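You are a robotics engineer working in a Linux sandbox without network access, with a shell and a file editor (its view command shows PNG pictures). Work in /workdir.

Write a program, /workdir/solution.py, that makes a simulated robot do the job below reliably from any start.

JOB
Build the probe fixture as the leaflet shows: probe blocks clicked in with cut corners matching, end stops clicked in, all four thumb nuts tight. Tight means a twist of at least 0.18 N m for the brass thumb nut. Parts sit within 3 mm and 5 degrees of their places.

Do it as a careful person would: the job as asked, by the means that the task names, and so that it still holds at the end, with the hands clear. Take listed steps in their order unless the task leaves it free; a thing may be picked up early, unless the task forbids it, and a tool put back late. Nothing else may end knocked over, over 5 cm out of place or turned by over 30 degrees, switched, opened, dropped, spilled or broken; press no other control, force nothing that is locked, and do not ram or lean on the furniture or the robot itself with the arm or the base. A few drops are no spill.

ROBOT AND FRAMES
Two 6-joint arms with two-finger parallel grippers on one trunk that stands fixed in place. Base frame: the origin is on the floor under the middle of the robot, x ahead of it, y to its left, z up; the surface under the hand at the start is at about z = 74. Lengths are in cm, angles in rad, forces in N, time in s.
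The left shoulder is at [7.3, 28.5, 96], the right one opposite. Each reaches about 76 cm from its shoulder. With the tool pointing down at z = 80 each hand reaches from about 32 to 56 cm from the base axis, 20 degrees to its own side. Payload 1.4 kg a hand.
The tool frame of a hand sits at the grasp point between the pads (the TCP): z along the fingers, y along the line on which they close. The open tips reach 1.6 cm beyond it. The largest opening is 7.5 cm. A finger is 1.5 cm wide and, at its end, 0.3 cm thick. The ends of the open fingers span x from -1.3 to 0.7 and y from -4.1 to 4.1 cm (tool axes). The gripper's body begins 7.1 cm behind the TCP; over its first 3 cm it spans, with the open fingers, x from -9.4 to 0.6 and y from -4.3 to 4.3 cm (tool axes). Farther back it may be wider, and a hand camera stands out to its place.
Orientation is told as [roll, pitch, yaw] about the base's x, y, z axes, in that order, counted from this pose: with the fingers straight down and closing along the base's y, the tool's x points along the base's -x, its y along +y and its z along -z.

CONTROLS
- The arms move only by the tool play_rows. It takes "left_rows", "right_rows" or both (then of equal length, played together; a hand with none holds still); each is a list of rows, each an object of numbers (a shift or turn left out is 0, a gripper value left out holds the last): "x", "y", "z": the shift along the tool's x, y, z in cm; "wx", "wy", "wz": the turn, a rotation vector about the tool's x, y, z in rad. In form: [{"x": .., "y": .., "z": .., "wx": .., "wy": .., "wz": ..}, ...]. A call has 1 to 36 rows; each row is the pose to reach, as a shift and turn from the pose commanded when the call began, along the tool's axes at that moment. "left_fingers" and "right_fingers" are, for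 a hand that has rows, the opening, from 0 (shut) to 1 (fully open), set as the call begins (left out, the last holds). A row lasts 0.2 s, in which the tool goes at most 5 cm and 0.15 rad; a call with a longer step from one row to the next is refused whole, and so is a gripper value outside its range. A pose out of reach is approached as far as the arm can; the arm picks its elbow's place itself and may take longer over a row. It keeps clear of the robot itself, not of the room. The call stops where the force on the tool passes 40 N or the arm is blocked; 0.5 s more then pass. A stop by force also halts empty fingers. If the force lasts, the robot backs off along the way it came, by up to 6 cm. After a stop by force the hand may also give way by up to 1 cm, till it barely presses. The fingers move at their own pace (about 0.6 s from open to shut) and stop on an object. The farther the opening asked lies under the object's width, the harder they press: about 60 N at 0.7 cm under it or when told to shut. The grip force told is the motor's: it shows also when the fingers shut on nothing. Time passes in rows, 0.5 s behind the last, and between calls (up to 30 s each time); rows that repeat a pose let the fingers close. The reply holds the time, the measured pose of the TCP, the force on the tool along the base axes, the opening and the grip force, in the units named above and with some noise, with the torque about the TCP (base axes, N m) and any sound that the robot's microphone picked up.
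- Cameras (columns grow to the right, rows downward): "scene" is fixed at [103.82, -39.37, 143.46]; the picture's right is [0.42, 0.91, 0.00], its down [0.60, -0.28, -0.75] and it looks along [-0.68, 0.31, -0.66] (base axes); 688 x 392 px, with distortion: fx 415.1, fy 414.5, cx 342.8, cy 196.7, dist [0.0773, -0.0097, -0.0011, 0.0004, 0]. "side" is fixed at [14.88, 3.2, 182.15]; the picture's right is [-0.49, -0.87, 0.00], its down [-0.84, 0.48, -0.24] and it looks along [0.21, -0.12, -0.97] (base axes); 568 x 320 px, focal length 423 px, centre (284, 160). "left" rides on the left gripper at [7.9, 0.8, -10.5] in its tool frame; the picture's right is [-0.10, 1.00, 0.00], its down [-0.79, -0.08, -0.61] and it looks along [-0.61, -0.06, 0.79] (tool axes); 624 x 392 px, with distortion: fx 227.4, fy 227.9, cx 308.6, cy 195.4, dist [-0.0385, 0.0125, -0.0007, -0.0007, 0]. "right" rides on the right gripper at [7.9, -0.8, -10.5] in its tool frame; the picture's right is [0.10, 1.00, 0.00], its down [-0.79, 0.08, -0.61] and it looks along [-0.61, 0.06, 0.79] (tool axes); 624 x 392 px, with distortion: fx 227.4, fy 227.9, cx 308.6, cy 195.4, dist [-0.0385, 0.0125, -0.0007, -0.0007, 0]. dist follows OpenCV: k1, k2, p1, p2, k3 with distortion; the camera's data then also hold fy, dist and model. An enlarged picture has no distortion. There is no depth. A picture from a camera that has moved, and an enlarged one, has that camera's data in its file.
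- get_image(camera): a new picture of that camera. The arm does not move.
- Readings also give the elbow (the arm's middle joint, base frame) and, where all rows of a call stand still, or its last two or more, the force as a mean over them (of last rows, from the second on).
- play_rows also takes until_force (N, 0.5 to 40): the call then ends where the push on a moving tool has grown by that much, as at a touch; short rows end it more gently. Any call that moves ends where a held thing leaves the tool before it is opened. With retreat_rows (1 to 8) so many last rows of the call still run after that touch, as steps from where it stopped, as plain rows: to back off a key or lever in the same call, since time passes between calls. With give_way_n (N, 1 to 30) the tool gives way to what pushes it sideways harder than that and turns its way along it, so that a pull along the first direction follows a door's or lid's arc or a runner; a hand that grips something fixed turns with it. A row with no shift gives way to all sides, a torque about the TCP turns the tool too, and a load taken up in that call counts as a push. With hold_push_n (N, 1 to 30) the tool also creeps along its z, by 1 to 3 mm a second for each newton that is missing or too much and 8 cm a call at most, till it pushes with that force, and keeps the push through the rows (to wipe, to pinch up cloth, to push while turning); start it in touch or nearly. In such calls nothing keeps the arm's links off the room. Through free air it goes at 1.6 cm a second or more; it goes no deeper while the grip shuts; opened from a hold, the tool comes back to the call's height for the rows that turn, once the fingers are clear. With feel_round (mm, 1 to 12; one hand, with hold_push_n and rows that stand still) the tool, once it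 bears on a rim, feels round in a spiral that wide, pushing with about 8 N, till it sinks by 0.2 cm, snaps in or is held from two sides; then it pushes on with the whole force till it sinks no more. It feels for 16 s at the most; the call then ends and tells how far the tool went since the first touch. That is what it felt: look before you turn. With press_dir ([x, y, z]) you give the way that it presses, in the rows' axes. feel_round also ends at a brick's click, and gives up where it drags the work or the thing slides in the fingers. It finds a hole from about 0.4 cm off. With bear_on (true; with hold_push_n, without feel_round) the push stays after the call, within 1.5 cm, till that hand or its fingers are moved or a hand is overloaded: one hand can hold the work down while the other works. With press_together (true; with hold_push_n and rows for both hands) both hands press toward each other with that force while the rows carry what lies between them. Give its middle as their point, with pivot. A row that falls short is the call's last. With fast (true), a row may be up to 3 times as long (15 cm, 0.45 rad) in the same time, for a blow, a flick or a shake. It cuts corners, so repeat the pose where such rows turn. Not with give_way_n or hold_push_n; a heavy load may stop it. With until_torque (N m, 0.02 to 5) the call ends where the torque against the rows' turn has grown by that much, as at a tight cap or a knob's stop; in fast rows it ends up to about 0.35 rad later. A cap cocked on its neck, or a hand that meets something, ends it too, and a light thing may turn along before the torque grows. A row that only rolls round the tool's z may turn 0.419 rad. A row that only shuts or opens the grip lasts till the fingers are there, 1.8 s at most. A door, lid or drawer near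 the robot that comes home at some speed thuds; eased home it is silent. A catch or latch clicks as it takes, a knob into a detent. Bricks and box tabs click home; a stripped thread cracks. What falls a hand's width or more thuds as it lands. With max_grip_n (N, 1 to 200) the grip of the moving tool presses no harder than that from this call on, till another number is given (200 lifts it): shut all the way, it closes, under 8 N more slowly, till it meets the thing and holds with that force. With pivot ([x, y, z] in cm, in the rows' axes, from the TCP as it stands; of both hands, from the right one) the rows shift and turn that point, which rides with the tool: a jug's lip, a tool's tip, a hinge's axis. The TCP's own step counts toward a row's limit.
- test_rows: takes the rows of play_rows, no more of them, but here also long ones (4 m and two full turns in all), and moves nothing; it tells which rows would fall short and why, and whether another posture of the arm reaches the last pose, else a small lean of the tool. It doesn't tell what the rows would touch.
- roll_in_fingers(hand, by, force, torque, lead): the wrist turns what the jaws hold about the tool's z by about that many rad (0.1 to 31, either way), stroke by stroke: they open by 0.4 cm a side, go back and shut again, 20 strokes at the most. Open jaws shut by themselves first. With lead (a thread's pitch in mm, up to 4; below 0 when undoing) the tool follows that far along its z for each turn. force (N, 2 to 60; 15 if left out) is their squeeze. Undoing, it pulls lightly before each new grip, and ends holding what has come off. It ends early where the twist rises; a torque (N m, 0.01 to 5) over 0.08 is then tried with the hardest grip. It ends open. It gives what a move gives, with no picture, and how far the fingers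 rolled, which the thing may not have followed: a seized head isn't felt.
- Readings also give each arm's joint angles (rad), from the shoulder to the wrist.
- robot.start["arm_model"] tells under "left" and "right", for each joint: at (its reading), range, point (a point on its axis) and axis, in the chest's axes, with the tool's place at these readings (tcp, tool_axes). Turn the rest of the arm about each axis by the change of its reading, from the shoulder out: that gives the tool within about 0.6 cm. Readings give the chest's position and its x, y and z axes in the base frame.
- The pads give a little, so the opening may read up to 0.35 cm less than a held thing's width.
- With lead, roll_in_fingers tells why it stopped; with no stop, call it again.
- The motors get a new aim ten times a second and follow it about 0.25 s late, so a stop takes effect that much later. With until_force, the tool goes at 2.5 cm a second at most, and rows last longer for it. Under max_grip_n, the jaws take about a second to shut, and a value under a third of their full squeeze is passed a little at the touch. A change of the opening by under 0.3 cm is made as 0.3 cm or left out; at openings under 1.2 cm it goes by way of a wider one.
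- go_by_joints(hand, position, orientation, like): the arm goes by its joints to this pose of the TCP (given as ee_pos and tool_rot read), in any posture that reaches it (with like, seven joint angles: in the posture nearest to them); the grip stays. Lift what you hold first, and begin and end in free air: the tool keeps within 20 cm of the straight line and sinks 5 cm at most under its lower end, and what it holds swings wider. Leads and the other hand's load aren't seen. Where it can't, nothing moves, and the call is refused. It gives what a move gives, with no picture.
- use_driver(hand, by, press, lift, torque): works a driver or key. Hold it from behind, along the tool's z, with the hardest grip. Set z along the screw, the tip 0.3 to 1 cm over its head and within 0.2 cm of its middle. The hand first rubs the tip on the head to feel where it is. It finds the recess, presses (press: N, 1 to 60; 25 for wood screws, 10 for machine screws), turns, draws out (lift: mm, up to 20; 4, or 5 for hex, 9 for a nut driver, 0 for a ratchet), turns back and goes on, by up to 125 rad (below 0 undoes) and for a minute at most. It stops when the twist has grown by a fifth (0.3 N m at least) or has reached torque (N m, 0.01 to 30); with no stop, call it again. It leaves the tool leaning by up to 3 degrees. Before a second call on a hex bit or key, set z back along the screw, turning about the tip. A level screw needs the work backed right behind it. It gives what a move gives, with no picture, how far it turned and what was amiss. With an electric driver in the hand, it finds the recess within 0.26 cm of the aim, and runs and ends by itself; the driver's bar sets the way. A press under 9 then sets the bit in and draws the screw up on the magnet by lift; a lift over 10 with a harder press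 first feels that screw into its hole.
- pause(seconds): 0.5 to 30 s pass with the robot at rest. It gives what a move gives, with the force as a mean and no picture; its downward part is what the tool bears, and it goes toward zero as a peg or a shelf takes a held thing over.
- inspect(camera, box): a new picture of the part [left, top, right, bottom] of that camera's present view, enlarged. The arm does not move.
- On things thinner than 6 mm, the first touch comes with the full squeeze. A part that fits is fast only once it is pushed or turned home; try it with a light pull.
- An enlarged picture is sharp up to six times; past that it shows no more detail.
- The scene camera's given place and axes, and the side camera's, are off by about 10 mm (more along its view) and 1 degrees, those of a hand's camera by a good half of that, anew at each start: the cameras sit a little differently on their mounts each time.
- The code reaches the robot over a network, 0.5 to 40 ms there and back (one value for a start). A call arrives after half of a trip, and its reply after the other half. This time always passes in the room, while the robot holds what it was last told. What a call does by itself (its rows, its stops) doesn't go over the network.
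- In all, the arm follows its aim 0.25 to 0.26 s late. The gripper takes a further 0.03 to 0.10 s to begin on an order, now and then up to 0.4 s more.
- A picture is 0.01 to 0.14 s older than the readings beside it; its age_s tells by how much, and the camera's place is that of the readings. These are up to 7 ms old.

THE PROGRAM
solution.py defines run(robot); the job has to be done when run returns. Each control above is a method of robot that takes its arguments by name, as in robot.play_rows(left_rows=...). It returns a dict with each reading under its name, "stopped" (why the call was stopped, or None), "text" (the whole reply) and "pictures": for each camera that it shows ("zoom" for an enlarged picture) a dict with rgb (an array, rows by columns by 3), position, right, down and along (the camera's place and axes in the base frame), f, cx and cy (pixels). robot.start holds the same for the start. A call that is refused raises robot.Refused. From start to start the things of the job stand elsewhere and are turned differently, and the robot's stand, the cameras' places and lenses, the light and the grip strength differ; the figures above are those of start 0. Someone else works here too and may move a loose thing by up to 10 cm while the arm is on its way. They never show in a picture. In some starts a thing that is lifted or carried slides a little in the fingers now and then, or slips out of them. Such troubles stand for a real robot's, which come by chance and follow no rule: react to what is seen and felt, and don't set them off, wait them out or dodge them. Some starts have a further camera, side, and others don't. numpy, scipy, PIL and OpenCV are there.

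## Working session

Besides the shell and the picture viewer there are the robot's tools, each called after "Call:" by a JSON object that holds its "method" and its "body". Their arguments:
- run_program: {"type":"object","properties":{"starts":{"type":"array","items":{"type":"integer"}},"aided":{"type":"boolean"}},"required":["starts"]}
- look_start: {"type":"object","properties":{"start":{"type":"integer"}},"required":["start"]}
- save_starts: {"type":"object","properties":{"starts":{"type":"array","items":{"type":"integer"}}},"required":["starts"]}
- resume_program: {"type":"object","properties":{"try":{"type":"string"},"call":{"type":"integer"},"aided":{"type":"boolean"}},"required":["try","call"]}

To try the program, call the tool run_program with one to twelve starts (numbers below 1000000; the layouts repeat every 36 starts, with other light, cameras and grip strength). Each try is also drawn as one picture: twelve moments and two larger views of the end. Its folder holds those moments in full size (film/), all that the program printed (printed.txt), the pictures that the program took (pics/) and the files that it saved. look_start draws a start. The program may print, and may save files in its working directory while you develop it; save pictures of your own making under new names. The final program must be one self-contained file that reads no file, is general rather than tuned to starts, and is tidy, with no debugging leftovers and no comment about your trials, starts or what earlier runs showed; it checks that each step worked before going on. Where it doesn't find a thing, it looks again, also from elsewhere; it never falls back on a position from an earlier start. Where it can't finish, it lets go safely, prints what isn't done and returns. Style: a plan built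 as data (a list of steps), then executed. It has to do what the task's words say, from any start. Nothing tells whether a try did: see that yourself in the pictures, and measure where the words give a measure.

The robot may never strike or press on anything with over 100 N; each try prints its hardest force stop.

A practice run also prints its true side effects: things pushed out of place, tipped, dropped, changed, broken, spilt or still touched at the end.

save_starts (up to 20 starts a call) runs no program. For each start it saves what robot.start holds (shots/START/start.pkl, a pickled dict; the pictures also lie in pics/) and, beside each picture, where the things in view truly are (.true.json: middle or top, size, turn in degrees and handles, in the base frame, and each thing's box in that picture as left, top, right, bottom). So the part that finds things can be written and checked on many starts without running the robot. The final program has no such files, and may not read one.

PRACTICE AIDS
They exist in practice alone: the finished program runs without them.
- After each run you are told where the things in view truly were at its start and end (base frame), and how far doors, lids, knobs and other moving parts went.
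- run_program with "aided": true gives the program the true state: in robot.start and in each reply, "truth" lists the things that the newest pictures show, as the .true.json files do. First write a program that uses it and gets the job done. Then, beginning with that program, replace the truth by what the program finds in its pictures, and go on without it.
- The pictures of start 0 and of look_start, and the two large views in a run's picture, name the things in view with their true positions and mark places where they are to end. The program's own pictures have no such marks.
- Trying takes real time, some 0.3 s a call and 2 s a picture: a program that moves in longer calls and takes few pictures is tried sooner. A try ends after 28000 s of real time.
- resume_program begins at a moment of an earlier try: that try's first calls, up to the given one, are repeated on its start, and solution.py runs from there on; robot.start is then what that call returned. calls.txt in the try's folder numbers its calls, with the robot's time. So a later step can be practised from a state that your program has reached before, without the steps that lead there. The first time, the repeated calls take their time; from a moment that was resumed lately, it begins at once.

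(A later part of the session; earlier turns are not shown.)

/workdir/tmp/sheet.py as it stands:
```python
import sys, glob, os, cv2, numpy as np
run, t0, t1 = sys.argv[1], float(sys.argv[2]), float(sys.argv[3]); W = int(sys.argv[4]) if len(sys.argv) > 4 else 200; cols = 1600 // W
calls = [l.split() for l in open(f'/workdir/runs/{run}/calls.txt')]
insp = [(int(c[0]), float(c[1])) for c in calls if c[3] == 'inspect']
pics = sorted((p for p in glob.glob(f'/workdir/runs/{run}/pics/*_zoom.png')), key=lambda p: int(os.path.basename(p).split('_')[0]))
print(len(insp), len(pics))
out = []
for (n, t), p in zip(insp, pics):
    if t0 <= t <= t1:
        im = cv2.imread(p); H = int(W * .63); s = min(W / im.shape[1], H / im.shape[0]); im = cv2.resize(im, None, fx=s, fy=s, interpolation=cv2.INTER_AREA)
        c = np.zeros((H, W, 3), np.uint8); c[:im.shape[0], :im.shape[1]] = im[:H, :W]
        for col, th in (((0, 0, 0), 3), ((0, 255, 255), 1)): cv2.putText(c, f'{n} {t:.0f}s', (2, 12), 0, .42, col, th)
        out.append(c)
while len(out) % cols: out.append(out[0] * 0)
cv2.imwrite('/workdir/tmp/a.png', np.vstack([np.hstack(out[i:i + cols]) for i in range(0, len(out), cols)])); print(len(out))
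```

View /workdir/tmp/b.png

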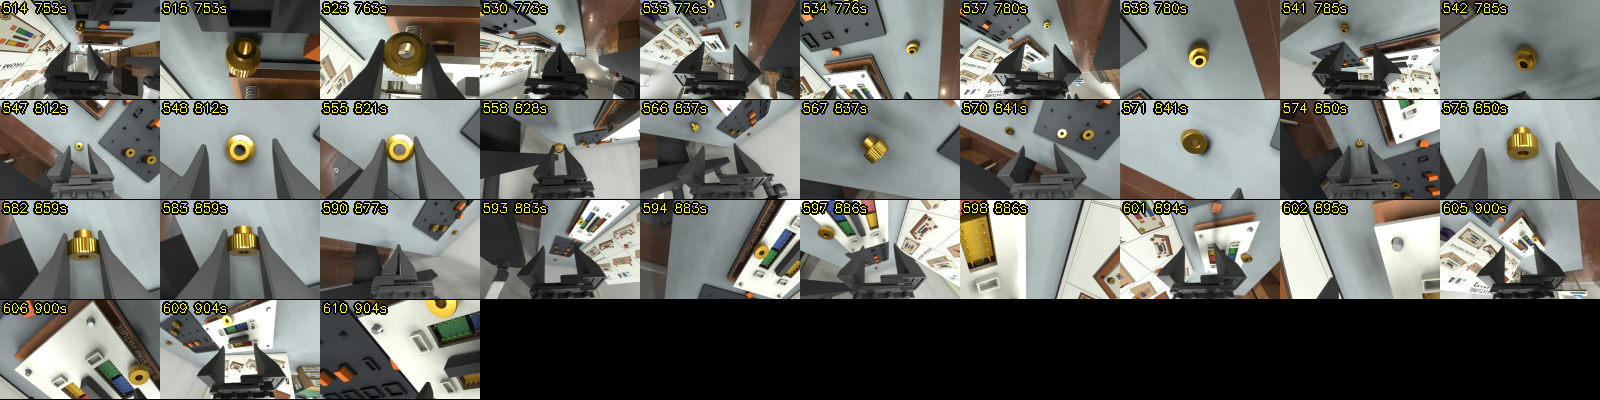

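View /workdir/tmp/c.png

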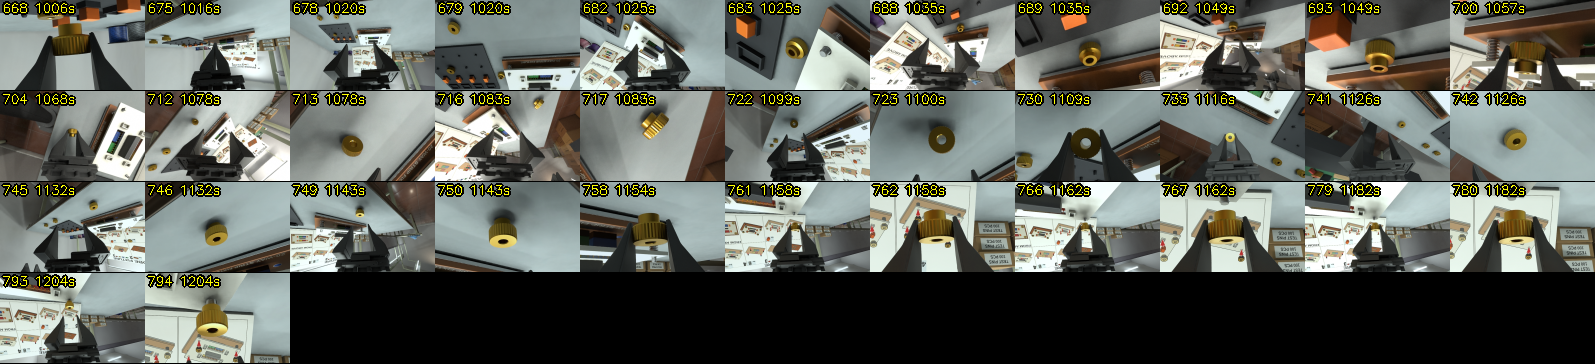

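View /workdir/tmp/d.png

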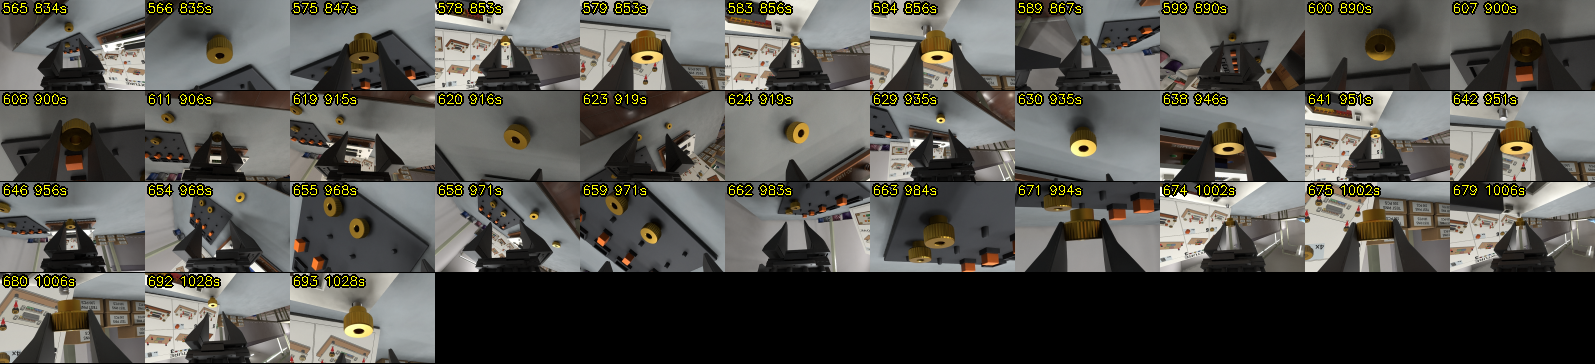

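```bash
cd /workdir && rm -f tmp/a.png tmp/b.png tmp/c.png tmp/d.png; python3 tmp/sheet.py 053_start304 1600 2120 133; mv tmp/a.png tmp/b.png;  python3 tmp/sheet.py 053_start301 480 900 133; mv tmp/a.png tmp/c.png; python3 tmp/sheet.py 053_start310 170 400 133; mv tmp/a.png tmp/d.png
```

```text
446 446
84
352 352
84
330 330
72
```

View /workdir/tmp/b.png

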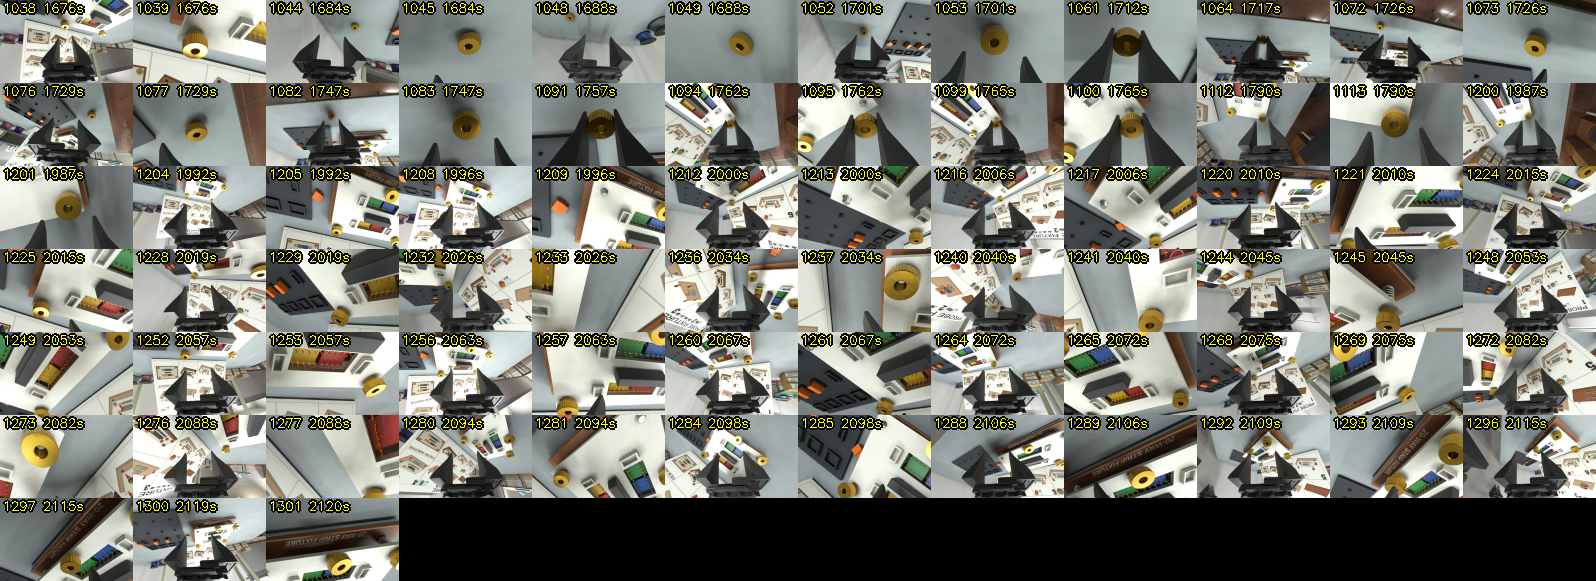

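View /workdir/tmp/c.png

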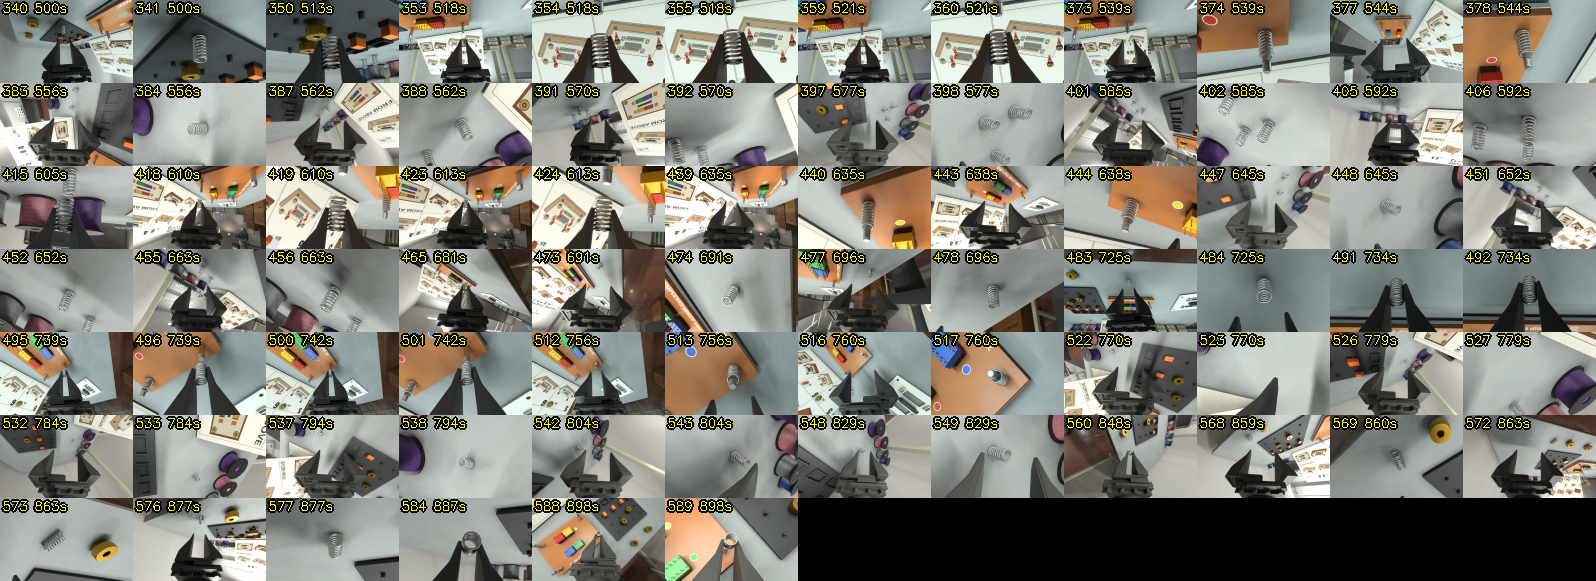

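View /workdir/tmp/d.png

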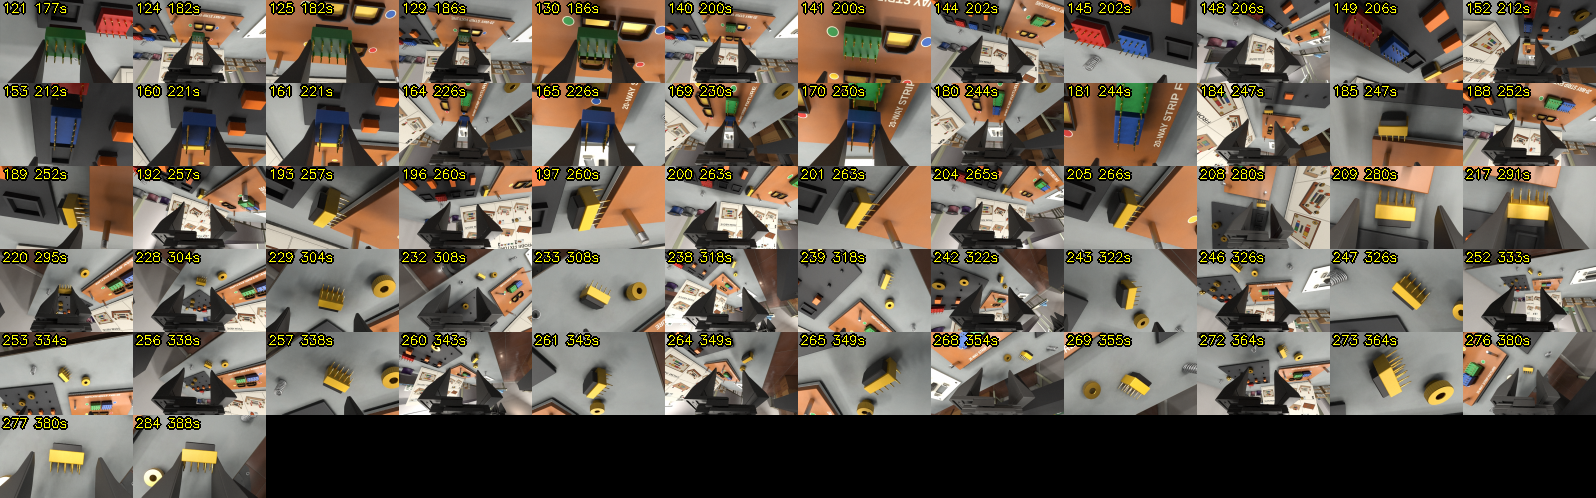

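```bash
cd /workdir && md5sum solution.py
```

```text
52e6c09eeea3be185b240dc05a25548c  solution.py
```

Call:
{"method": "run_program", "body": {"starts": [312,313,314,315,316,317,318,319,320,321,322,323]}}

```text
start 312: the program ran to its end; ended at 2190 s after 1294 calls; force stops 0; side effects: none; picture: runs/054_start312/film.png
truly, at the start (base frame, cm): white floating plate middle [41.6, 37.1, 75.3], turned 38.0 degrees; steel spring middle [53.1, -39.5, 75.3], turned -175.0 degrees; steel spring middle [46.5, -34.9, 75.3], turned 41.0 degrees; steel spring middle [60.8, -25.4, 74.7], turned -90.0 degrees; steel spring middle [30.0, -9.9, 75.3], turned -155.0 degrees; red probe block middle [56.0, -22.2, 76.3], turned -90.0 degrees; yellow probe block middle [37.1, -4.3, 75.5], turned 33.0 degrees; blue probe block middle [56.0, -16.7, 76.3], turned -90.0 degrees; green probe block middle [56.0, -27.7, 76.3], turned -90.0 degrees; brass thumb nut middle [53.1, -6.7, 75.0], turned 93.0 degrees; orange end stop middle [50.2, -11.2, 75.8], turned -90.0 degrees; brass thumb nut middle [39.8, -16.7, 75.7], turned -90.0 degrees; orange end stop middle [50.2, -16.7, 75.8], turned -90.0 degrees; brass thumb nut middle [39.8, -22.2, 75.7], turned -90.0 degrees; orange end stop middle [50.2, -22.2, 75.8], turned -90.0 degrees; brass thumb nut middle [38.1, -36.2, 75.0], turned -180.0 degrees
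truly, at the end (base frame, cm): white floating plate middle [50.0, 8.0, 79.7], turned -91.0 degrees; steel spring middle [44.0, -1.2, 77.1], turned -99.0 degrees; steel spring middle [44.4, 17.2, 77.1], turned 37.0 degrees; steel spring middle [55.6, -1.3, 77.1], turned -146.0 degrees; steel spring middle [56.0, 17.1, 77.1], turned -76.0 degrees; red probe block middle [53.3, 9.9, 77.4], turned -91.0 degrees; yellow probe block middle [53.3, 6.0, 77.4], turned -91.0 degrees; blue probe block middle [46.7, 9.9, 77.4], turned -91.0 degrees; green probe block middle [46.7, 6.0, 77.4], turned -91.0 degrees; brass thumb nut middle [55.9, 17.1, 80.0], turned -89.0 degrees; orange end stop middle [53.4, 13.2, 80.1], turned -90.0 degrees; brass thumb nut middle [55.7, -1.3, 80.0], turned -46.0 degrees; orange end stop middle [46.6, 2.7, 80.1], turned -91.0 degrees; brass thumb nut middle [44.3, 17.2, 80.0], turned 70.0 degrees; orange end stop middle [46.8, 13.3, 80.1], turned -91.0 degrees; brass thumb nut middle [44.1, -1.2, 80.0], turned 75.0 degrees
A thumb nut is tight: its twist read 0.51 N m.
A thumb nut is tight: its twist read 0.45 N m.
A thumb nut is tight: its twist read 0.57 N m.
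A thumb nut is tight: its twist read 0.46 N m.
The probe fixture is built.

start 313: the program ran to its end; ended at 2444 s after 1478 calls; force stops 0; side effects: none; picture: runs/054_start313/film.png
truly, at the start (base frame, cm): white floating plate middle [54.8, 41.6, 75.3], turned -71.0 degrees; steel spring middle [65.7, -18.3, 74.7], turned 90.0 degrees; steel spring middle [67.1, -13.9, 75.3], turned 136.0 degrees; steel spring middle [39.9, -11.1, 75.3], turned 79.0 degrees; steel spring middle [58.0, -35.8, 75.3], turned -74.0 degrees; red probe block middle [61.0, -22.3, 76.3], turned -90.0 degrees; yellow probe block middle [42.2, 19.4, 75.5], turned 164.0 degrees; blue probe block middle [61.0, -16.8, 76.3], turned -90.0 degrees; green probe block middle [71.7, -33.7, 75.5], turned -66.0 degrees; brass thumb nut middle [39.0, -3.3, 75.0], turned 173.0 degrees; orange end stop middle [55.2, -11.3, 75.8], turned -90.0 degrees; brass thumb nut middle [44.8, -16.8, 75.7], turned -90.0 degrees; orange end stop middle [55.2, -16.8, 75.8], turned -90.0 degrees; brass thumb nut middle [44.8, -22.3, 75.7], turned -90.0 degrees; orange end stop middle [55.2, -22.3, 75.8], turned -90.0 degrees; brass thumb nut middle [36.1, -31.2, 75.0], turned 156.0 degrees
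truly, at the end (base frame, cm): white floating plate middle [55.0, 7.9, 79.7], turned -91.0 degrees; steel spring middle [60.7, -1.3, 77.1], turned 73.0 degrees; steel spring middle [60.9, 17.0, 77.1], turned 176.0 degrees; steel spring middle [49.4, 17.2, 77.1], turned 126.0 degrees; steel spring middle [49.1, -1.2, 77.1], turned -31.0 degrees; red probe block middle [58.4, 9.8, 77.4], turned -90.0 degrees; yellow probe block middle [58.3, 5.9, 77.4], turned -90.0 degrees; blue probe block middle [51.8, 9.9, 77.4], turned -90.0 degrees; green probe block middle [51.7, 6.0, 77.4], turned -91.0 degrees; brass thumb nut middle [60.7, -1.4, 80.0], turned 4.0 degrees; orange end stop middle [58.4, 13.2, 80.1], turned -91.0 degrees; brass thumb nut middle [60.9, 17.0, 80.0], turned 46.0 degrees; orange end stop middle [58.2, 2.6, 80.1], turned -91.0 degrees; brass thumb nut middle [49.3, 17.2, 80.0], turned 85.0 degrees; orange end stop middle [51.8, 13.3, 80.1], turned -91.0 degrees; brass thumb nut middle [49.1, -1.2, 80.0], turned -126.0 degrees
A thumb nut is tight: its twist read 0.72 N m.
A thumb nut is tight: its twist read 0.54 N m.
A thumb nut is tight: its twist read 0.52 N m.
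A thumb nut is tight: its twist read 0.68 N m.
The probe fixture is built.

start 314: the program ran to its end; ended at 2263 s after 1335 calls; force stops 0; side effects: none; picture: runs/054_start314/film.png
truly, at the start (base frame, cm): white floating plate middle [43.0, 44.5, 75.3], turned -34.0 degrees; steel spring middle [60.2, -22.1, 75.3], turned -170.0 degrees; steel spring middle [25.7, -3.6, 75.3], turned -94.0 degrees; steel spring middle [25.6, -22.0, 75.3], turned 66.0 degrees; steel spring middle [64.5, -22.4, 75.3], turned -104.0 degrees; red probe block middle [51.8, -22.8, 76.3], turned -87.0 degrees; yellow probe block middle [29.3, 5.5, 75.5], turned 49.0 degrees; blue probe block middle [51.5, -17.3, 76.3], turned -87.0 degrees; green probe block middle [49.6, -34.6, 75.3], turned -16.0 degrees; brass thumb nut middle [31.5, 16.0, 75.0], turned 83.0 degrees; orange end stop middle [45.4, -12.1, 75.8], turned -87.0 degrees; brass thumb nut middle [35.3, -18.2, 75.7], turned -87.0 degrees; orange end stop middle [45.7, -17.6, 75.8], turned -87.0 degrees; brass thumb nut middle [35.6, -23.7, 75.7], turned -87.0 degrees; orange end stop middle [46.0, -23.1, 75.8], turned -87.0 degrees; brass thumb nut middle [41.3, -34.1, 75.3], turned 3.0 degrees
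truly, at the end (base frame, cm): white floating plate middle [45.0, 8.0, 79.7], turned -91.0 degrees; steel spring middle [50.9, 17.2, 77.1], turned -94.0 degrees; steel spring middle [39.2, 17.2, 77.1], turned 63.0 degrees; red probe block middle [48.3, 9.9, 77.4], turned -90.0 degrees; yellow probe block middle [48.3, 6.0, 77.4], turned -90.0 degrees; blue probe block middle [41.7, 10.0, 77.4], turned -91.0 degrees; green probe block middle [41.7, 6.1, 77.4], turned -90.0 degrees; brass thumb nut middle [50.9, 17.1, 80.0], turned 127.0 degrees; orange end stop middle [41.7, 2.8, 80.1], turned -91.0 degrees; brass thumb nut middle [39.3, 17.2, 80.0], turned 111.0 degrees; orange end stop middle [41.8, 13.4, 80.1], turned -90.0 degrees; brass thumb nut middle [50.7, -1.3, 80.0], turned 3.0 degrees; orange end stop middle [48.3, 2.7, 80.1], turned -90.0 degrees; brass thumb nut middle [39.1, -1.2, 80.0], turned 116.0 degrees; orange end stop middle [48.4, 13.3, 80.1], turned -91.0 degrees; black parts board middle [43.6, -20.5, 74.8], turned -87.0 degrees
A thumb nut is tight: its twist read 0.69 N m.
A thumb nut is tight: its twist read 0.61 N m.
A thumb nut is tight: its twist read 0.58 N m.
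A thumb nut is tight: its twist read 0.47 N m.
The probe fixture is built.

start 315: the program ran to its end; ended at 2248 s after 1279 calls; force stops 0; side effects: none; picture: runs/054_start315/film.png
truly, at the start (base frame, cm): white floating plate middle [38.8, 25.6, 75.3], turned 84.0 degrees; steel spring middle [45.9, -16.2, 75.3], turned -100.0 degrees; steel spring middle [31.4, -3.7, 75.3], turned 62.0 degrees; steel spring middle [26.8, -16.0, 75.3], turned 156.0 degrees; steel spring middle [45.8, -46.4, 75.3], turned 80.0 degrees; red probe block middle [51.0, -32.3, 76.3], turned -90.0 degrees; yellow probe block middle [31.9, -11.7, 75.5], turned 96.0 degrees; blue probe block middle [51.0, -26.8, 76.3], turned -90.0 degrees; green probe block middle [51.5, -50.5, 75.5], turned -93.0 degrees; brass thumb nut middle [56.7, -10.3, 75.0], turned -35.0 degrees; orange end stop middle [45.2, -21.3, 75.8], turned -90.0 degrees; brass thumb nut middle [34.8, -26.8, 75.7], turned -90.0 degrees; orange end stop middle [45.2, -26.8, 75.8], turned -90.0 degrees; brass thumb nut middle [40.2, -30.7, 75.7], turned -134.0 degrees; orange end stop middle [45.2, -32.3, 75.8], turned -90.0 degrees; brass thumb nut middle [38.4, -37.6, 75.8], turned -99.0 degrees
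truly, at the end (base frame, cm): white floating plate middle [45.1, -2.0, 79.7], turned -90.0 degrees; steel spring middle [50.9, -11.2, 77.1], turned -70.0 degrees; steel spring middle [51.0, 7.2, 77.1], turned 124.0 degrees; steel spring middle [39.4, 7.3, 77.1], turned -106.0 degrees; steel spring middle [39.2, -11.1, 77.1], turned 90.0 degrees; red probe block middle [48.4, 0.0, 77.4], turned -90.0 degrees; yellow probe block middle [48.3, -3.9, 77.4], turned -91.0 degrees; blue probe block middle [41.8, 0.0, 77.4], turned -90.0 degrees; green probe block middle [41.7, -3.9, 77.4], turned -90.0 degrees; brass thumb nut middle [50.8, -11.2, 80.0], turned 46.0 degrees; orange end stop middle [41.8, 3.3, 80.1], turned -90.0 degrees; brass thumb nut middle [39.3, 7.3, 80.0], turned 180.0 degrees; orange end stop middle [48.3, -7.3, 80.1], turned -90.0 degrees; brass thumb nut middle [50.9, 7.2, 80.0], turned -62.0 degrees; orange end stop middle [41.7, -7.3, 80.1], turned -90.0 degrees; brass thumb nut middle [39.2, -11.1, 80.0], turned 48.0 degrees
A thumb nut is tight: its twist read 0.63 N m.
A thumb nut is tight: its twist read 0.67 N m.
A thumb nut is tight: its twist read 0.54 N m.
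While trying to tighten a thumb nut on the near right post: the nut doesn't catch on its thread.
A thumb nut is tight: its twist read 0.47 N m.
The probe fixture is built.

start 316: the program ran to its end; ended at 2264 s after 1305 calls; force stops 0; side effects: none; picture: runs/054_start316/film.png
truly, at the start (base frame, cm): white floating plate middle [41.8, 46.3, 75.3], turned -177.0 degrees; steel spring middle [38.7, -30.8, 75.3], turned -42.0 degrees; steel spring middle [36.2, -6.5, 76.0], turned -141.0 degrees; steel spring middle [18.6, -5.6, 75.3], turned 164.0 degrees; steel spring middle [65.2, -17.0, 75.3], turned -1.0 degrees; red probe block middle [46.5, -16.5, 76.3], turned -86.0 degrees; yellow probe block middle [25.6, 13.9, 75.5], turned 145.0 degrees; blue probe block middle [46.1, -11.0, 76.3], turned -86.0 degrees; green probe block middle [36.6, -35.4, 75.5], turned 171.0 degrees; brass thumb nut middle [21.1, 1.4, 75.0], turned 70.0 degrees; orange end stop middle [39.9, -5.9, 75.8], turned -86.0 degrees; brass thumb nut middle [29.9, -12.2, 75.7], turned -86.0 degrees; orange end stop middle [40.3, -11.4, 75.8], turned -86.0 degrees; brass thumb nut middle [30.3, -17.7, 75.7], turned -86.0 degrees; orange end stop middle [40.7, -16.9, 75.8], turned -86.0 degrees; brass thumb nut middle [29.7, -26.2, 75.7], turned -146.0 degrees
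truly, at the end (base frame, cm): white floating plate middle [39.9, 13.0, 79.7], turned 90.0 degrees; steel spring middle [34.1, 22.1, 77.1], turned -62.0 degrees; steel spring middle [45.8, 22.1, 77.1], turned -129.0 degrees; steel spring middle [34.3, 3.7, 77.1], turned -51.0 degrees; steel spring middle [45.8, 3.8, 77.1], turned 63.0 degrees; red probe block middle [43.3, 14.9, 77.4], turned -90.0 degrees; yellow probe block middle [43.3, 11.0, 77.4], turned -90.0 degrees; blue probe block middle [36.7, 14.9, 77.4], turned -90.0 degrees; green probe block middle [36.7, 11.0, 77.4], turned -90.0 degrees; brass thumb nut middle [45.8, 22.2, 80.0], turned 119.0 degrees; orange end stop middle [43.2, 7.7, 80.1], turned -90.0 degrees; brass thumb nut middle [45.8, 3.8, 80.0], turned 62.0 degrees; orange end stop middle [36.6, 7.7, 80.1], turned -90.0 degrees; brass thumb nut middle [34.2, 22.2, 80.0], turned -142.0 degrees; orange end stop middle [36.6, 18.3, 80.1], turned -90.0 degrees; brass thumb nut middle [34.2, 3.8, 80.0], turned 11.0 degrees
While trying to put a spring on the near right post: the spring doesn't lie as it did.
While trying to put a spring on the near right post: the spring doesn't lie as it did.
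A thumb nut is tight: its twist read 0.63 N m.
A thumb nut is tight: its twist read 0.56 N m.
A thumb nut is tight: its twist read 0.61 N m.
A thumb nut is tight: its twist read 0.58 N m.
The probe fixture is built.

start 317: the program ran to its end; ended at 2557 s after 1587 calls; force stops 0; side effects: none; picture: runs/054_start317/film.png
truly, at the start (base frame, cm): white floating plate middle [42.3, 34.2, 75.3], turned -11.0 degrees; steel spring middle [42.1, -17.7, 76.0], turned -12.0 degrees; steel spring middle [35.1, -10.8, 75.3], turned 22.0 degrees; steel spring middle [52.0, -44.9, 75.3], turned -49.0 degrees; steel spring middle [44.9, -44.4, 75.3], turned 102.0 degrees; red probe block middle [54.9, -31.8, 76.3], turned -90.0 degrees; yellow probe block middle [37.3, -4.3, 75.5], turned 177.0 degrees; blue probe block middle [54.8, -26.3, 76.3], turned -90.0 degrees; green probe block middle [66.8, -42.5, 75.5], turned 22.0 degrees; brass thumb nut middle [62.8, -6.7, 75.0], turned -109.0 degrees; orange end stop middle [49.0, -20.8, 75.8], turned -90.0 degrees; brass thumb nut middle [38.6, -26.3, 75.7], turned -90.0 degrees; orange end stop middle [49.0, -26.3, 75.8], turned -90.0 degrees; brass thumb nut middle [38.7, -31.8, 75.7], turned -90.0 degrees; orange end stop middle [49.1, -31.8, 75.8], turned -90.0 degrees; brass thumb nut middle [36.4, -39.6, 75.7], turned -140.0 degrees
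truly, at the end (base frame, cm): white floating plate middle [50.0, -2.0, 79.7], turned -91.0 degrees; steel spring middle [55.7, -11.2, 77.1], turned 8.0 degrees; steel spring middle [56.0, 7.2, 77.1], turned -155.0 degrees; steel spring middle [44.1, -11.1, 77.1], turned -50.0 degrees; steel spring middle [44.4, 7.3, 77.1], turned 120.0 degrees; red probe block middle [53.4, -0.1, 77.4], turned -90.0 degrees; yellow probe block middle [53.3, -4.0, 77.4], turned -90.0 degrees; blue probe block middle [46.8, 0.0, 77.4], turned -90.0 degrees; green probe block middle [46.7, -3.9, 77.4], turned -91.0 degrees; brass thumb nut middle [44.3, 7.3, 80.0], turned -22.0 degrees; orange end stop middle [46.7, -7.2, 80.1], turned -91.0 degrees; brass thumb nut middle [55.8, -11.2, 80.0], turned 138.0 degrees; orange end stop middle [46.8, 3.4, 80.1], turned -91.0 degrees; brass thumb nut middle [55.9, 7.2, 80.0], turned 69.0 degrees; orange end stop middle [53.3, -7.3, 80.1], turned 89.0 degrees; brass thumb nut middle [44.2, -11.1, 80.0], turned 170.0 degrees
A thumb nut is tight: its twist read 0.58 N m.
A thumb nut is tight: its twist read 0.51 N m.
While trying to tighten a thumb nut on the near left post: the thumb nut is not where it was.
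A thumb nut is tight: its twist read 0.45 N m.
While trying to tighten a thumb nut on the near right post: the nut doesn't catch on its thread.
A thumb nut is tight: its twist read 0.61 N m.
The probe fixture is built.

start 318: the program ran to its end; ended at 2133 s after 1264 calls; force stops 0; side effects: none; picture: runs/054_start318/film.png
truly, at the start (base frame, cm): white floating plate middle [41.5, 34.9, 75.3], turned 8.0 degrees; steel spring middle [27.1, 10.3, 75.3], turned -141.0 degrees; steel spring middle [57.5, -29.6, 75.3], turned -93.0 degrees; steel spring middle [31.9, -34.4, 76.0], turned 43.0 degrees; steel spring middle [38.8, -15.5, 76.0], turned 113.0 degrees; red probe block middle [47.8, -27.0, 76.3], turned -94.0 degrees; yellow probe block middle [22.3, 6.0, 75.5], turned 167.0 degrees; blue probe block middle [48.1, -21.5, 76.3], turned -94.0 degrees; green probe block middle [56.0, -38.2, 75.5], turned -87.0 degrees; brass thumb nut middle [22.9, -12.7, 75.0], turned -154.0 degrees; orange end stop middle [42.7, -15.7, 75.8], turned -94.0 degrees; brass thumb nut middle [32.0, -20.5, 75.7], turned -94.0 degrees; orange end stop middle [42.3, -21.1, 75.8], turned -94.0 degrees; brass thumb nut middle [31.6, -26.0, 75.7], turned -94.0 degrees; orange end stop middle [42.0, -26.6, 75.8], turned -94.0 degrees; brass thumb nut middle [37.5, -42.4, 75.0], turned 134.0 degrees
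truly, at the end (base frame, cm): white floating plate middle [40.0, 3.1, 79.7], turned -90.0 degrees; steel spring middle [45.8, 12.2, 77.1], turned -131.0 degrees; steel spring middle [34.2, 12.3, 77.1], turned 118.0 degrees; steel spring middle [45.8, -6.1, 77.1], turned 82.0 degrees; red probe block middle [43.3, 5.0, 77.4], turned -90.0 degrees; yellow probe block middle [43.3, 1.1, 77.4], turned -90.0 degrees; blue probe block middle [36.7, 5.0, 77.4], turned -90.0 degrees; green probe block middle [36.7, 1.1, 77.4], turned -90.0 degrees; brass thumb nut middle [34.3, 12.3, 80.0], turned 30.0 degrees; orange end stop middle [36.7, -2.2, 80.1], turned -91.0 degrees; brass thumb nut middle [45.8, -6.2, 80.0], turned 27.0 degrees; orange end stop middle [36.7, 8.4, 80.1], turned -91.0 degrees; brass thumb nut middle [45.9, 12.2, 80.0], turned 120.0 degrees; orange end stop middle [43.3, -2.2, 80.1], turned -90.0 degrees; brass thumb nut middle [34.2, -6.1, 80.0], turned -54.0 degrees; orange end stop middle [43.3, 8.4, 80.1], turned -90.0 degrees
While trying to click in the yellow probe block: the fingers didn't close on the yellow probe block properly.
While trying to click in the yellow probe block: the yellow probe block is not where it was.
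While trying to lay the floating plate on the springs: the floating plate is not where it was.
A thumb nut is tight: its twist read 0.66 N m.
A thumb nut is tight: its twist read 0.49 N m.
A thumb nut is tight: its twist read 0.70 N m.
A thumb nut is tight: its twist read 0.54 N m.
The probe fixture is built.

start 319: the program ran to its end; ended at 2178 s after 1233 calls; force stops 0; side effects: none; picture: runs/054_start319/film.png
truly, at the start (base frame, cm): white floating plate middle [39.6, 38.6, 75.3], turned -167.0 degrees; steel spring middle [53.4, -35.5, 75.3], turned 108.0 degrees; steel spring middle [20.7, 1.2, 75.3], turned 42.0 degrees; steel spring middle [63.0, -27.5, 75.3], turned -5.0 degrees; steel spring middle [19.9, -16.5, 75.3], turned -144.0 degrees; red probe block middle [46.0, -22.3, 76.3], turned -90.0 degrees; yellow probe block middle [34.8, -8.4, 76.2], turned -4.0 degrees; blue probe block middle [46.0, -16.8, 76.3], turned -90.0 degrees; green probe block middle [30.6, -37.3, 75.5], turned -20.0 degrees; brass thumb nut middle [26.5, 15.2, 75.0], turned 104.0 degrees; orange end stop middle [40.2, -11.3, 75.8], turned -90.0 degrees; brass thumb nut middle [29.8, -16.7, 75.7], turned -90.0 degrees; orange end stop middle [40.2, -16.8, 75.8], turned -90.0 degrees; brass thumb nut middle [29.8, -22.2, 75.7], turned -90.0 degrees; orange end stop middle [40.2, -22.3, 75.8], turned -90.0 degrees; brass thumb nut middle [23.8, -32.1, 75.0], turned 145.0 degrees
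truly, at the end (base frame, cm): white floating plate middle [40.1, 8.0, 79.7], turned 89.0 degrees; steel spring middle [34.3, 17.3, 77.1], turned 122.0 degrees; steel spring middle [46.0, 17.1, 77.1], turned 77.0 degrees; steel spring middle [45.9, -1.2, 77.1], turned 20.0 degrees; steel spring middle [34.3, -1.2, 77.1], turned 159.0 degrees; red probe block middle [43.4, 9.9, 77.4], turned -90.0 degrees; yellow probe block middle [43.4, 6.0, 77.4], turned -90.0 degrees; blue probe block middle [36.8, 10.0, 77.4], turned -90.0 degrees; green probe block middle [36.8, 6.1, 77.4], turned -90.0 degrees; brass thumb nut middle [46.0, 17.2, 80.0], turned 146.0 degrees; orange end stop middle [36.9, 13.3, 80.1], turned -90.0 degrees; brass thumb nut middle [45.9, -1.2, 80.0], turned -44.0 degrees; orange end stop middle [43.4, 2.7, 80.1], turned -91.0 degrees; brass thumb nut middle [34.4, 17.2, 80.0], turned 105.0 degrees; orange end stop middle [36.8, 2.7, 80.1], turned -91.0 degrees; brass thumb nut middle [34.3, -1.2, 80.0], turned -101.0 degrees
While trying to put a spring on the far right post: the spring doesn't lie as it did.
While trying to put a spring on the near right post: the right arm was stopped on its way.
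While trying to put a spring on the near right post: the spring doesn't lie as it did.
While trying to put a spring on the near right post: the spring doesn't lie as it did.
While trying to put a spring on the near right post: the spring doesn't lie as it did.
A thumb nut is tight: its twist read 0.50 N m.
A thumb nut is tight: its twist read 0.57 N m.
A thumb nut is tight: its twist read 0.54 N m.
A thumb nut is tight: its twist read 0.53 N m.
The probe fixture is built.

start 320: the program ran to its end; ended at 2589 s after 1650 calls; force stops 0; side effects: none; picture: runs/054_start320/film.png
truly, at the start (base frame, cm): white floating plate middle [54.2, 41.0, 75.3], turned -117.0 degrees; steel spring middle [65.7, -23.0, 76.0], turned -72.0 degrees; steel spring middle [49.1, 18.4, 75.3], turned 159.0 degrees; steel spring middle [46.9, 6.0, 75.3], turned -98.0 degrees; steel spring middle [50.2, -12.2, 76.0], turned 32.0 degrees; red probe block middle [63.2, -16.5, 76.3], turned -87.0 degrees; yellow probe block middle [44.5, 12.3, 75.5], turned -151.0 degrees; blue probe block middle [62.9, -11.0, 76.3], turned -87.0 degrees; green probe block middle [51.1, -33.4, 75.5], turned 168.0 degrees; brass thumb nut middle [41.0, 6.3, 75.0], turned -77.0 degrees; orange end stop middle [56.8, -5.8, 75.8], turned -87.0 degrees; brass thumb nut middle [46.7, -11.8, 75.7], turned -87.0 degrees; orange end stop middle [57.1, -11.3, 75.8], turned -87.0 degrees; brass thumb nut middle [47.0, -17.3, 75.7], turned -87.0 degrees; orange end stop middle [57.4, -16.8, 75.8], turned -87.0 degrees; brass thumb nut middle [48.7, -25.7, 75.7], turned 172.0 degrees
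truly, at the end (base frame, cm): white floating plate middle [60.0, 13.1, 79.7], turned -90.0 degrees; steel spring middle [54.1, 3.8, 77.1], turned -30.0 degrees; steel spring middle [54.2, 22.3, 77.1], turned 160.0 degrees; steel spring middle [65.7, 3.8, 77.1], turned -159.0 degrees; steel spring middle [65.8, 22.2, 77.1], turned 70.0 degrees; red probe block middle [63.3, 15.0, 77.4], turned -90.0 degrees; yellow probe block middle [63.3, 11.1, 77.4], turned -90.0 degrees; blue probe block middle [56.7, 15.0, 77.4], turned -90.0 degrees; green probe block middle [56.7, 11.1, 77.4], turned -90.0 degrees; brass thumb nut middle [65.8, 22.2, 80.0], turned -7.0 degrees; orange end stop middle [63.3, 18.4, 80.1], turned -90.0 degrees; brass thumb nut middle [54.2, 22.3, 80.0], turned 63.0 degrees; orange end stop middle [63.3, 7.8, 80.1], turned -91.0 degrees; brass thumb nut middle [65.8, 3.8, 80.0], turned 66.0 degrees; orange end stop middle [56.7, 18.4, 80.1], turned -90.0 degrees; brass thumb nut middle [54.2, 3.9, 80.0], turned -136.0 degrees
A thumb nut is tight: its twist read 0.37 N m.
While trying to tighten a thumb nut on the far right post: the way is out of reach.
A thumb nut is tight: its twist read 0.57 N m.
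A thumb nut is tight: its twist read 0.54 N m.
A thumb nut is tight: its twist read 0.70 N m.
The probe fixture is built.

start 321: the program ran to its end; ended at 2183 s after 1253 calls; force stops 0; side effects: none; picture: runs/054_start321/film.png
truly, at the start (base frame, cm): white floating plate middle [38.4, 40.0, 75.3], turned -136.0 degrees; steel spring middle [33.5, -31.5, 76.0], turned -29.0 degrees; steel spring middle [28.3, -14.1, 76.0], turned 34.0 degrees; steel spring middle [21.2, 9.0, 75.3], turned 0.0 degrees; steel spring middle [36.8, -40.3, 75.3], turned 144.0 degrees; red probe block middle [46.3, -25.9, 76.3], turned -90.0 degrees; yellow probe block middle [22.9, 0.1, 75.5], turned -139.0 degrees; blue probe block middle [46.3, -20.4, 76.3], turned -90.0 degrees; green probe block middle [20.1, -28.3, 75.5], turned -16.0 degrees; brass thumb nut middle [23.5, 15.3, 75.0], turned -132.0 degrees; orange end stop middle [40.6, -14.9, 75.8], turned -90.0 degrees; brass thumb nut middle [30.1, -20.3, 75.7], turned -90.0 degrees; orange end stop middle [40.5, -20.4, 75.8], turned -90.0 degrees; brass thumb nut middle [30.1, -25.8, 75.7], turned -90.0 degrees; orange end stop middle [40.5, -25.9, 75.8], turned -90.0 degrees; brass thumb nut middle [37.2, -31.5, 75.7], turned -15.0 degrees
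truly, at the end (base frame, cm): white floating plate middle [40.1, 8.0, 79.7], turned 89.0 degrees; steel spring middle [45.9, 17.3, 77.1], turned -30.0 degrees; steel spring middle [45.8, -1.1, 77.1], turned 47.0 degrees; steel spring middle [34.4, 17.3, 77.1], turned 11.0 degrees; steel spring middle [34.2, -1.0, 77.1], turned 145.0 degrees; red probe block middle [43.4, 10.0, 77.4], turned -91.0 degrees; yellow probe block middle [43.4, 6.1, 77.4], turned -90.0 degrees; blue probe block middle [36.8, 10.0, 77.4], turned -91.0 degrees; green probe block middle [36.8, 6.1, 77.4], turned -91.0 degrees; brass thumb nut middle [34.3, 17.3, 80.0], turned -106.0 degrees; orange end stop middle [36.7, 2.8, 80.1], turned -90.0 degrees; brass thumb nut middle [45.9, 17.2, 80.0], turned 94.0 degrees; orange end stop middle [36.8, 13.4, 80.1], turned -91.0 degrees; brass thumb nut middle [34.2, -1.1, 80.0], turned 97.0 degrees; orange end stop middle [43.4, 13.3, 80.1], turned -91.0 degrees; brass thumb nut middle [45.8, -1.2, 80.0], turned 157.0 degrees
While trying to click in the green probe block: the green probe block is not where it was.
A thumb nut is tight: its twist read 0.54 N m.
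A thumb nut is tight: its twist read 0.53 N m.
While trying to tighten a thumb nut on the near left post: the thumb nut is not where it was.
A thumb nut is tight: its twist read 0.56 N m.
A thumb nut is tight: its twist read 0.59 N m.
The probe fixture is built.

start 322: the program ran to its end; ended at 2172 s after 1320 calls; force stops 0; side effects: none; picture: runs/054_start322/film.png
truly, at the start (base frame, cm): white floating plate middle [50.2, 26.8, 75.3], turned -17.0 degrees; steel spring middle [32.2, -4.4, 75.3], turned 78.0 degrees; steel spring middle [45.4, -21.9, 76.0], turned -122.0 degrees; steel spring middle [62.3, -34.0, 75.3], turned 69.0 degrees; steel spring middle [61.5, -2.8, 75.3], turned -25.0 degrees; red probe block middle [54.7, -32.0, 76.3], turned -92.0 degrees; yellow probe block middle [55.0, -21.0, 76.3], turned -92.0 degrees; blue probe block middle [54.8, -26.5, 76.3], turned -92.0 degrees; green probe block middle [63.2, -39.8, 75.5], turned 77.0 degrees; brass thumb nut middle [30.6, -25.1, 75.0], turned -1.0 degrees; orange end stop middle [49.2, -20.9, 75.8], turned -92.0 degrees; brass thumb nut middle [38.7, -26.1, 75.7], turned -92.0 degrees; orange end stop middle [49.0, -26.4, 75.8], turned -92.0 degrees; brass thumb nut middle [38.5, -31.6, 75.7], turned -92.0 degrees; orange end stop middle [48.9, -31.9, 75.8], turned -92.0 degrees; brass thumb nut middle [55.6, -49.4, 75.0], turned -179.0 degrees
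truly, at the end (base frame, cm): white floating plate middle [50.0, -1.9, 79.7], turned -90.0 degrees; steel spring middle [44.2, 7.3, 77.1], turned 76.0 degrees; steel spring middle [55.9, -11.2, 77.1], turned -119.0 degrees; steel spring middle [44.3, -11.1, 77.1], turned 73.0 degrees; steel spring middle [55.8, 7.2, 77.1], turned -25.0 degrees; red probe block middle [53.3, 0.0, 77.4], turned -90.0 degrees; yellow probe block middle [53.3, -3.9, 77.4], turned -90.0 degrees; blue probe block middle [46.7, 0.0, 77.4], turned -89.0 degrees; green probe block middle [46.7, -3.9, 77.4], turned -90.0 degrees; brass thumb nut middle [44.2, 7.2, 80.0], turned -116.0 degrees; orange end stop middle [46.7, -7.2, 80.1], turned -90.0 degrees; brass thumb nut middle [55.8, 7.3, 80.0], turned -129.0 degrees; orange end stop middle [46.7, 3.4, 80.1], turned -90.0 degrees; brass thumb nut middle [55.9, -11.1, 80.0], turned 50.0 degrees; orange end stop middle [53.3, -7.2, 80.1], turned -90.0 degrees; brass thumb nut middle [44.3, -11.2, 80.0], turned -47.0 degrees
While trying to lay the floating plate on the springs: the floating plate is not where it was.
A thumb nut is tight: its twist read 0.67 N m.
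A thumb nut is tight: its twist read 0.52 N m.
A thumb nut is tight: its twist read 0.62 N m.
A thumb nut is tight: its twist read 0.63 N m.
The probe fixture is built.

start 323: the program ran to its end; ended at 2036 s after 1230 calls; force stops 0; side effects: none; picture: runs/054_start323/film.png
truly, at the start (base frame, cm): white floating plate middle [40.1, 36.2, 75.3], turned 10.0 degrees; steel spring middle [68.2, -21.3, 75.3], turned 82.0 degrees; steel spring middle [29.5, -24.1, 75.3], turned -18.0 degrees; steel spring middle [33.6, -11.5, 75.3], turned 130.0 degrees; steel spring middle [24.1, -17.8, 75.3], turned 109.0 degrees; red probe block middle [51.3, -28.7, 76.3], turned -90.0 degrees; yellow probe block middle [32.6, 12.2, 75.5], turned -87.0 degrees; blue probe block middle [51.3, -23.2, 76.3], turned -90.0 degrees; green probe block middle [26.6, -29.5, 75.5], turned -116.0 degrees; brass thumb nut middle [27.0, -0.6, 75.0], turned 167.0 degrees; orange end stop middle [45.5, -17.7, 75.8], turned -90.0 degrees; brass thumb nut middle [35.1, -23.2, 75.7], turned -90.0 degrees; orange end stop middle [45.5, -23.2, 75.8], turned -90.0 degrees; brass thumb nut middle [35.1, -28.7, 75.7], turned -90.0 degrees; orange end stop middle [45.5, -28.7, 75.8], turned -90.0 degrees; brass thumb nut middle [47.0, -43.9, 75.0], turned 161.0 degrees
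truly, at the end (base frame, cm): white floating plate middle [45.1, 3.0, 79.7], turned -90.0 degrees; steel spring middle [50.9, -6.2, 77.1], turned 124.0 degrees; steel spring middle [39.2, -6.3, 77.1], turned -31.0 degrees; steel spring middle [50.9, 12.1, 77.1], turned 166.0 degrees; steel spring middle [39.3, 12.3, 77.1], turned 120.0 degrees; red probe block middle [48.4, 4.9, 77.4], turned -90.0 degrees; yellow probe block middle [48.4, 1.0, 77.4], turned -90.0 degrees; blue probe block middle [41.8, 5.0, 77.4], turned -90.0 degrees; green probe block middle [41.8, 1.1, 77.4], turned -90.0 degrees; brass thumb nut middle [39.3, 12.2, 80.0], turned -144.0 degrees; orange end stop middle [41.7, -2.3, 80.1], turned -90.0 degrees; brass thumb nut middle [50.8, -6.2, 80.0], turned -34.0 degrees; orange end stop middle [41.8, 8.3, 80.1], turned -91.0 degrees; brass thumb nut middle [50.9, 12.2, 80.0], turned 94.0 degrees; orange end stop middle [48.3, -2.3, 80.1], turned -90.0 degrees; brass thumb nut middle [39.2, -6.2, 80.0], turned -15.0 degrees
A thumb nut is tight: its twist read 0.53 N m.
A thumb nut is tight: its twist read 0.52 N m.
A thumb nut is tight: its twist read 0.72 N m.
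A thumb nut is tight: its twist read 0.50 N m.
The probe fixture is built.
```

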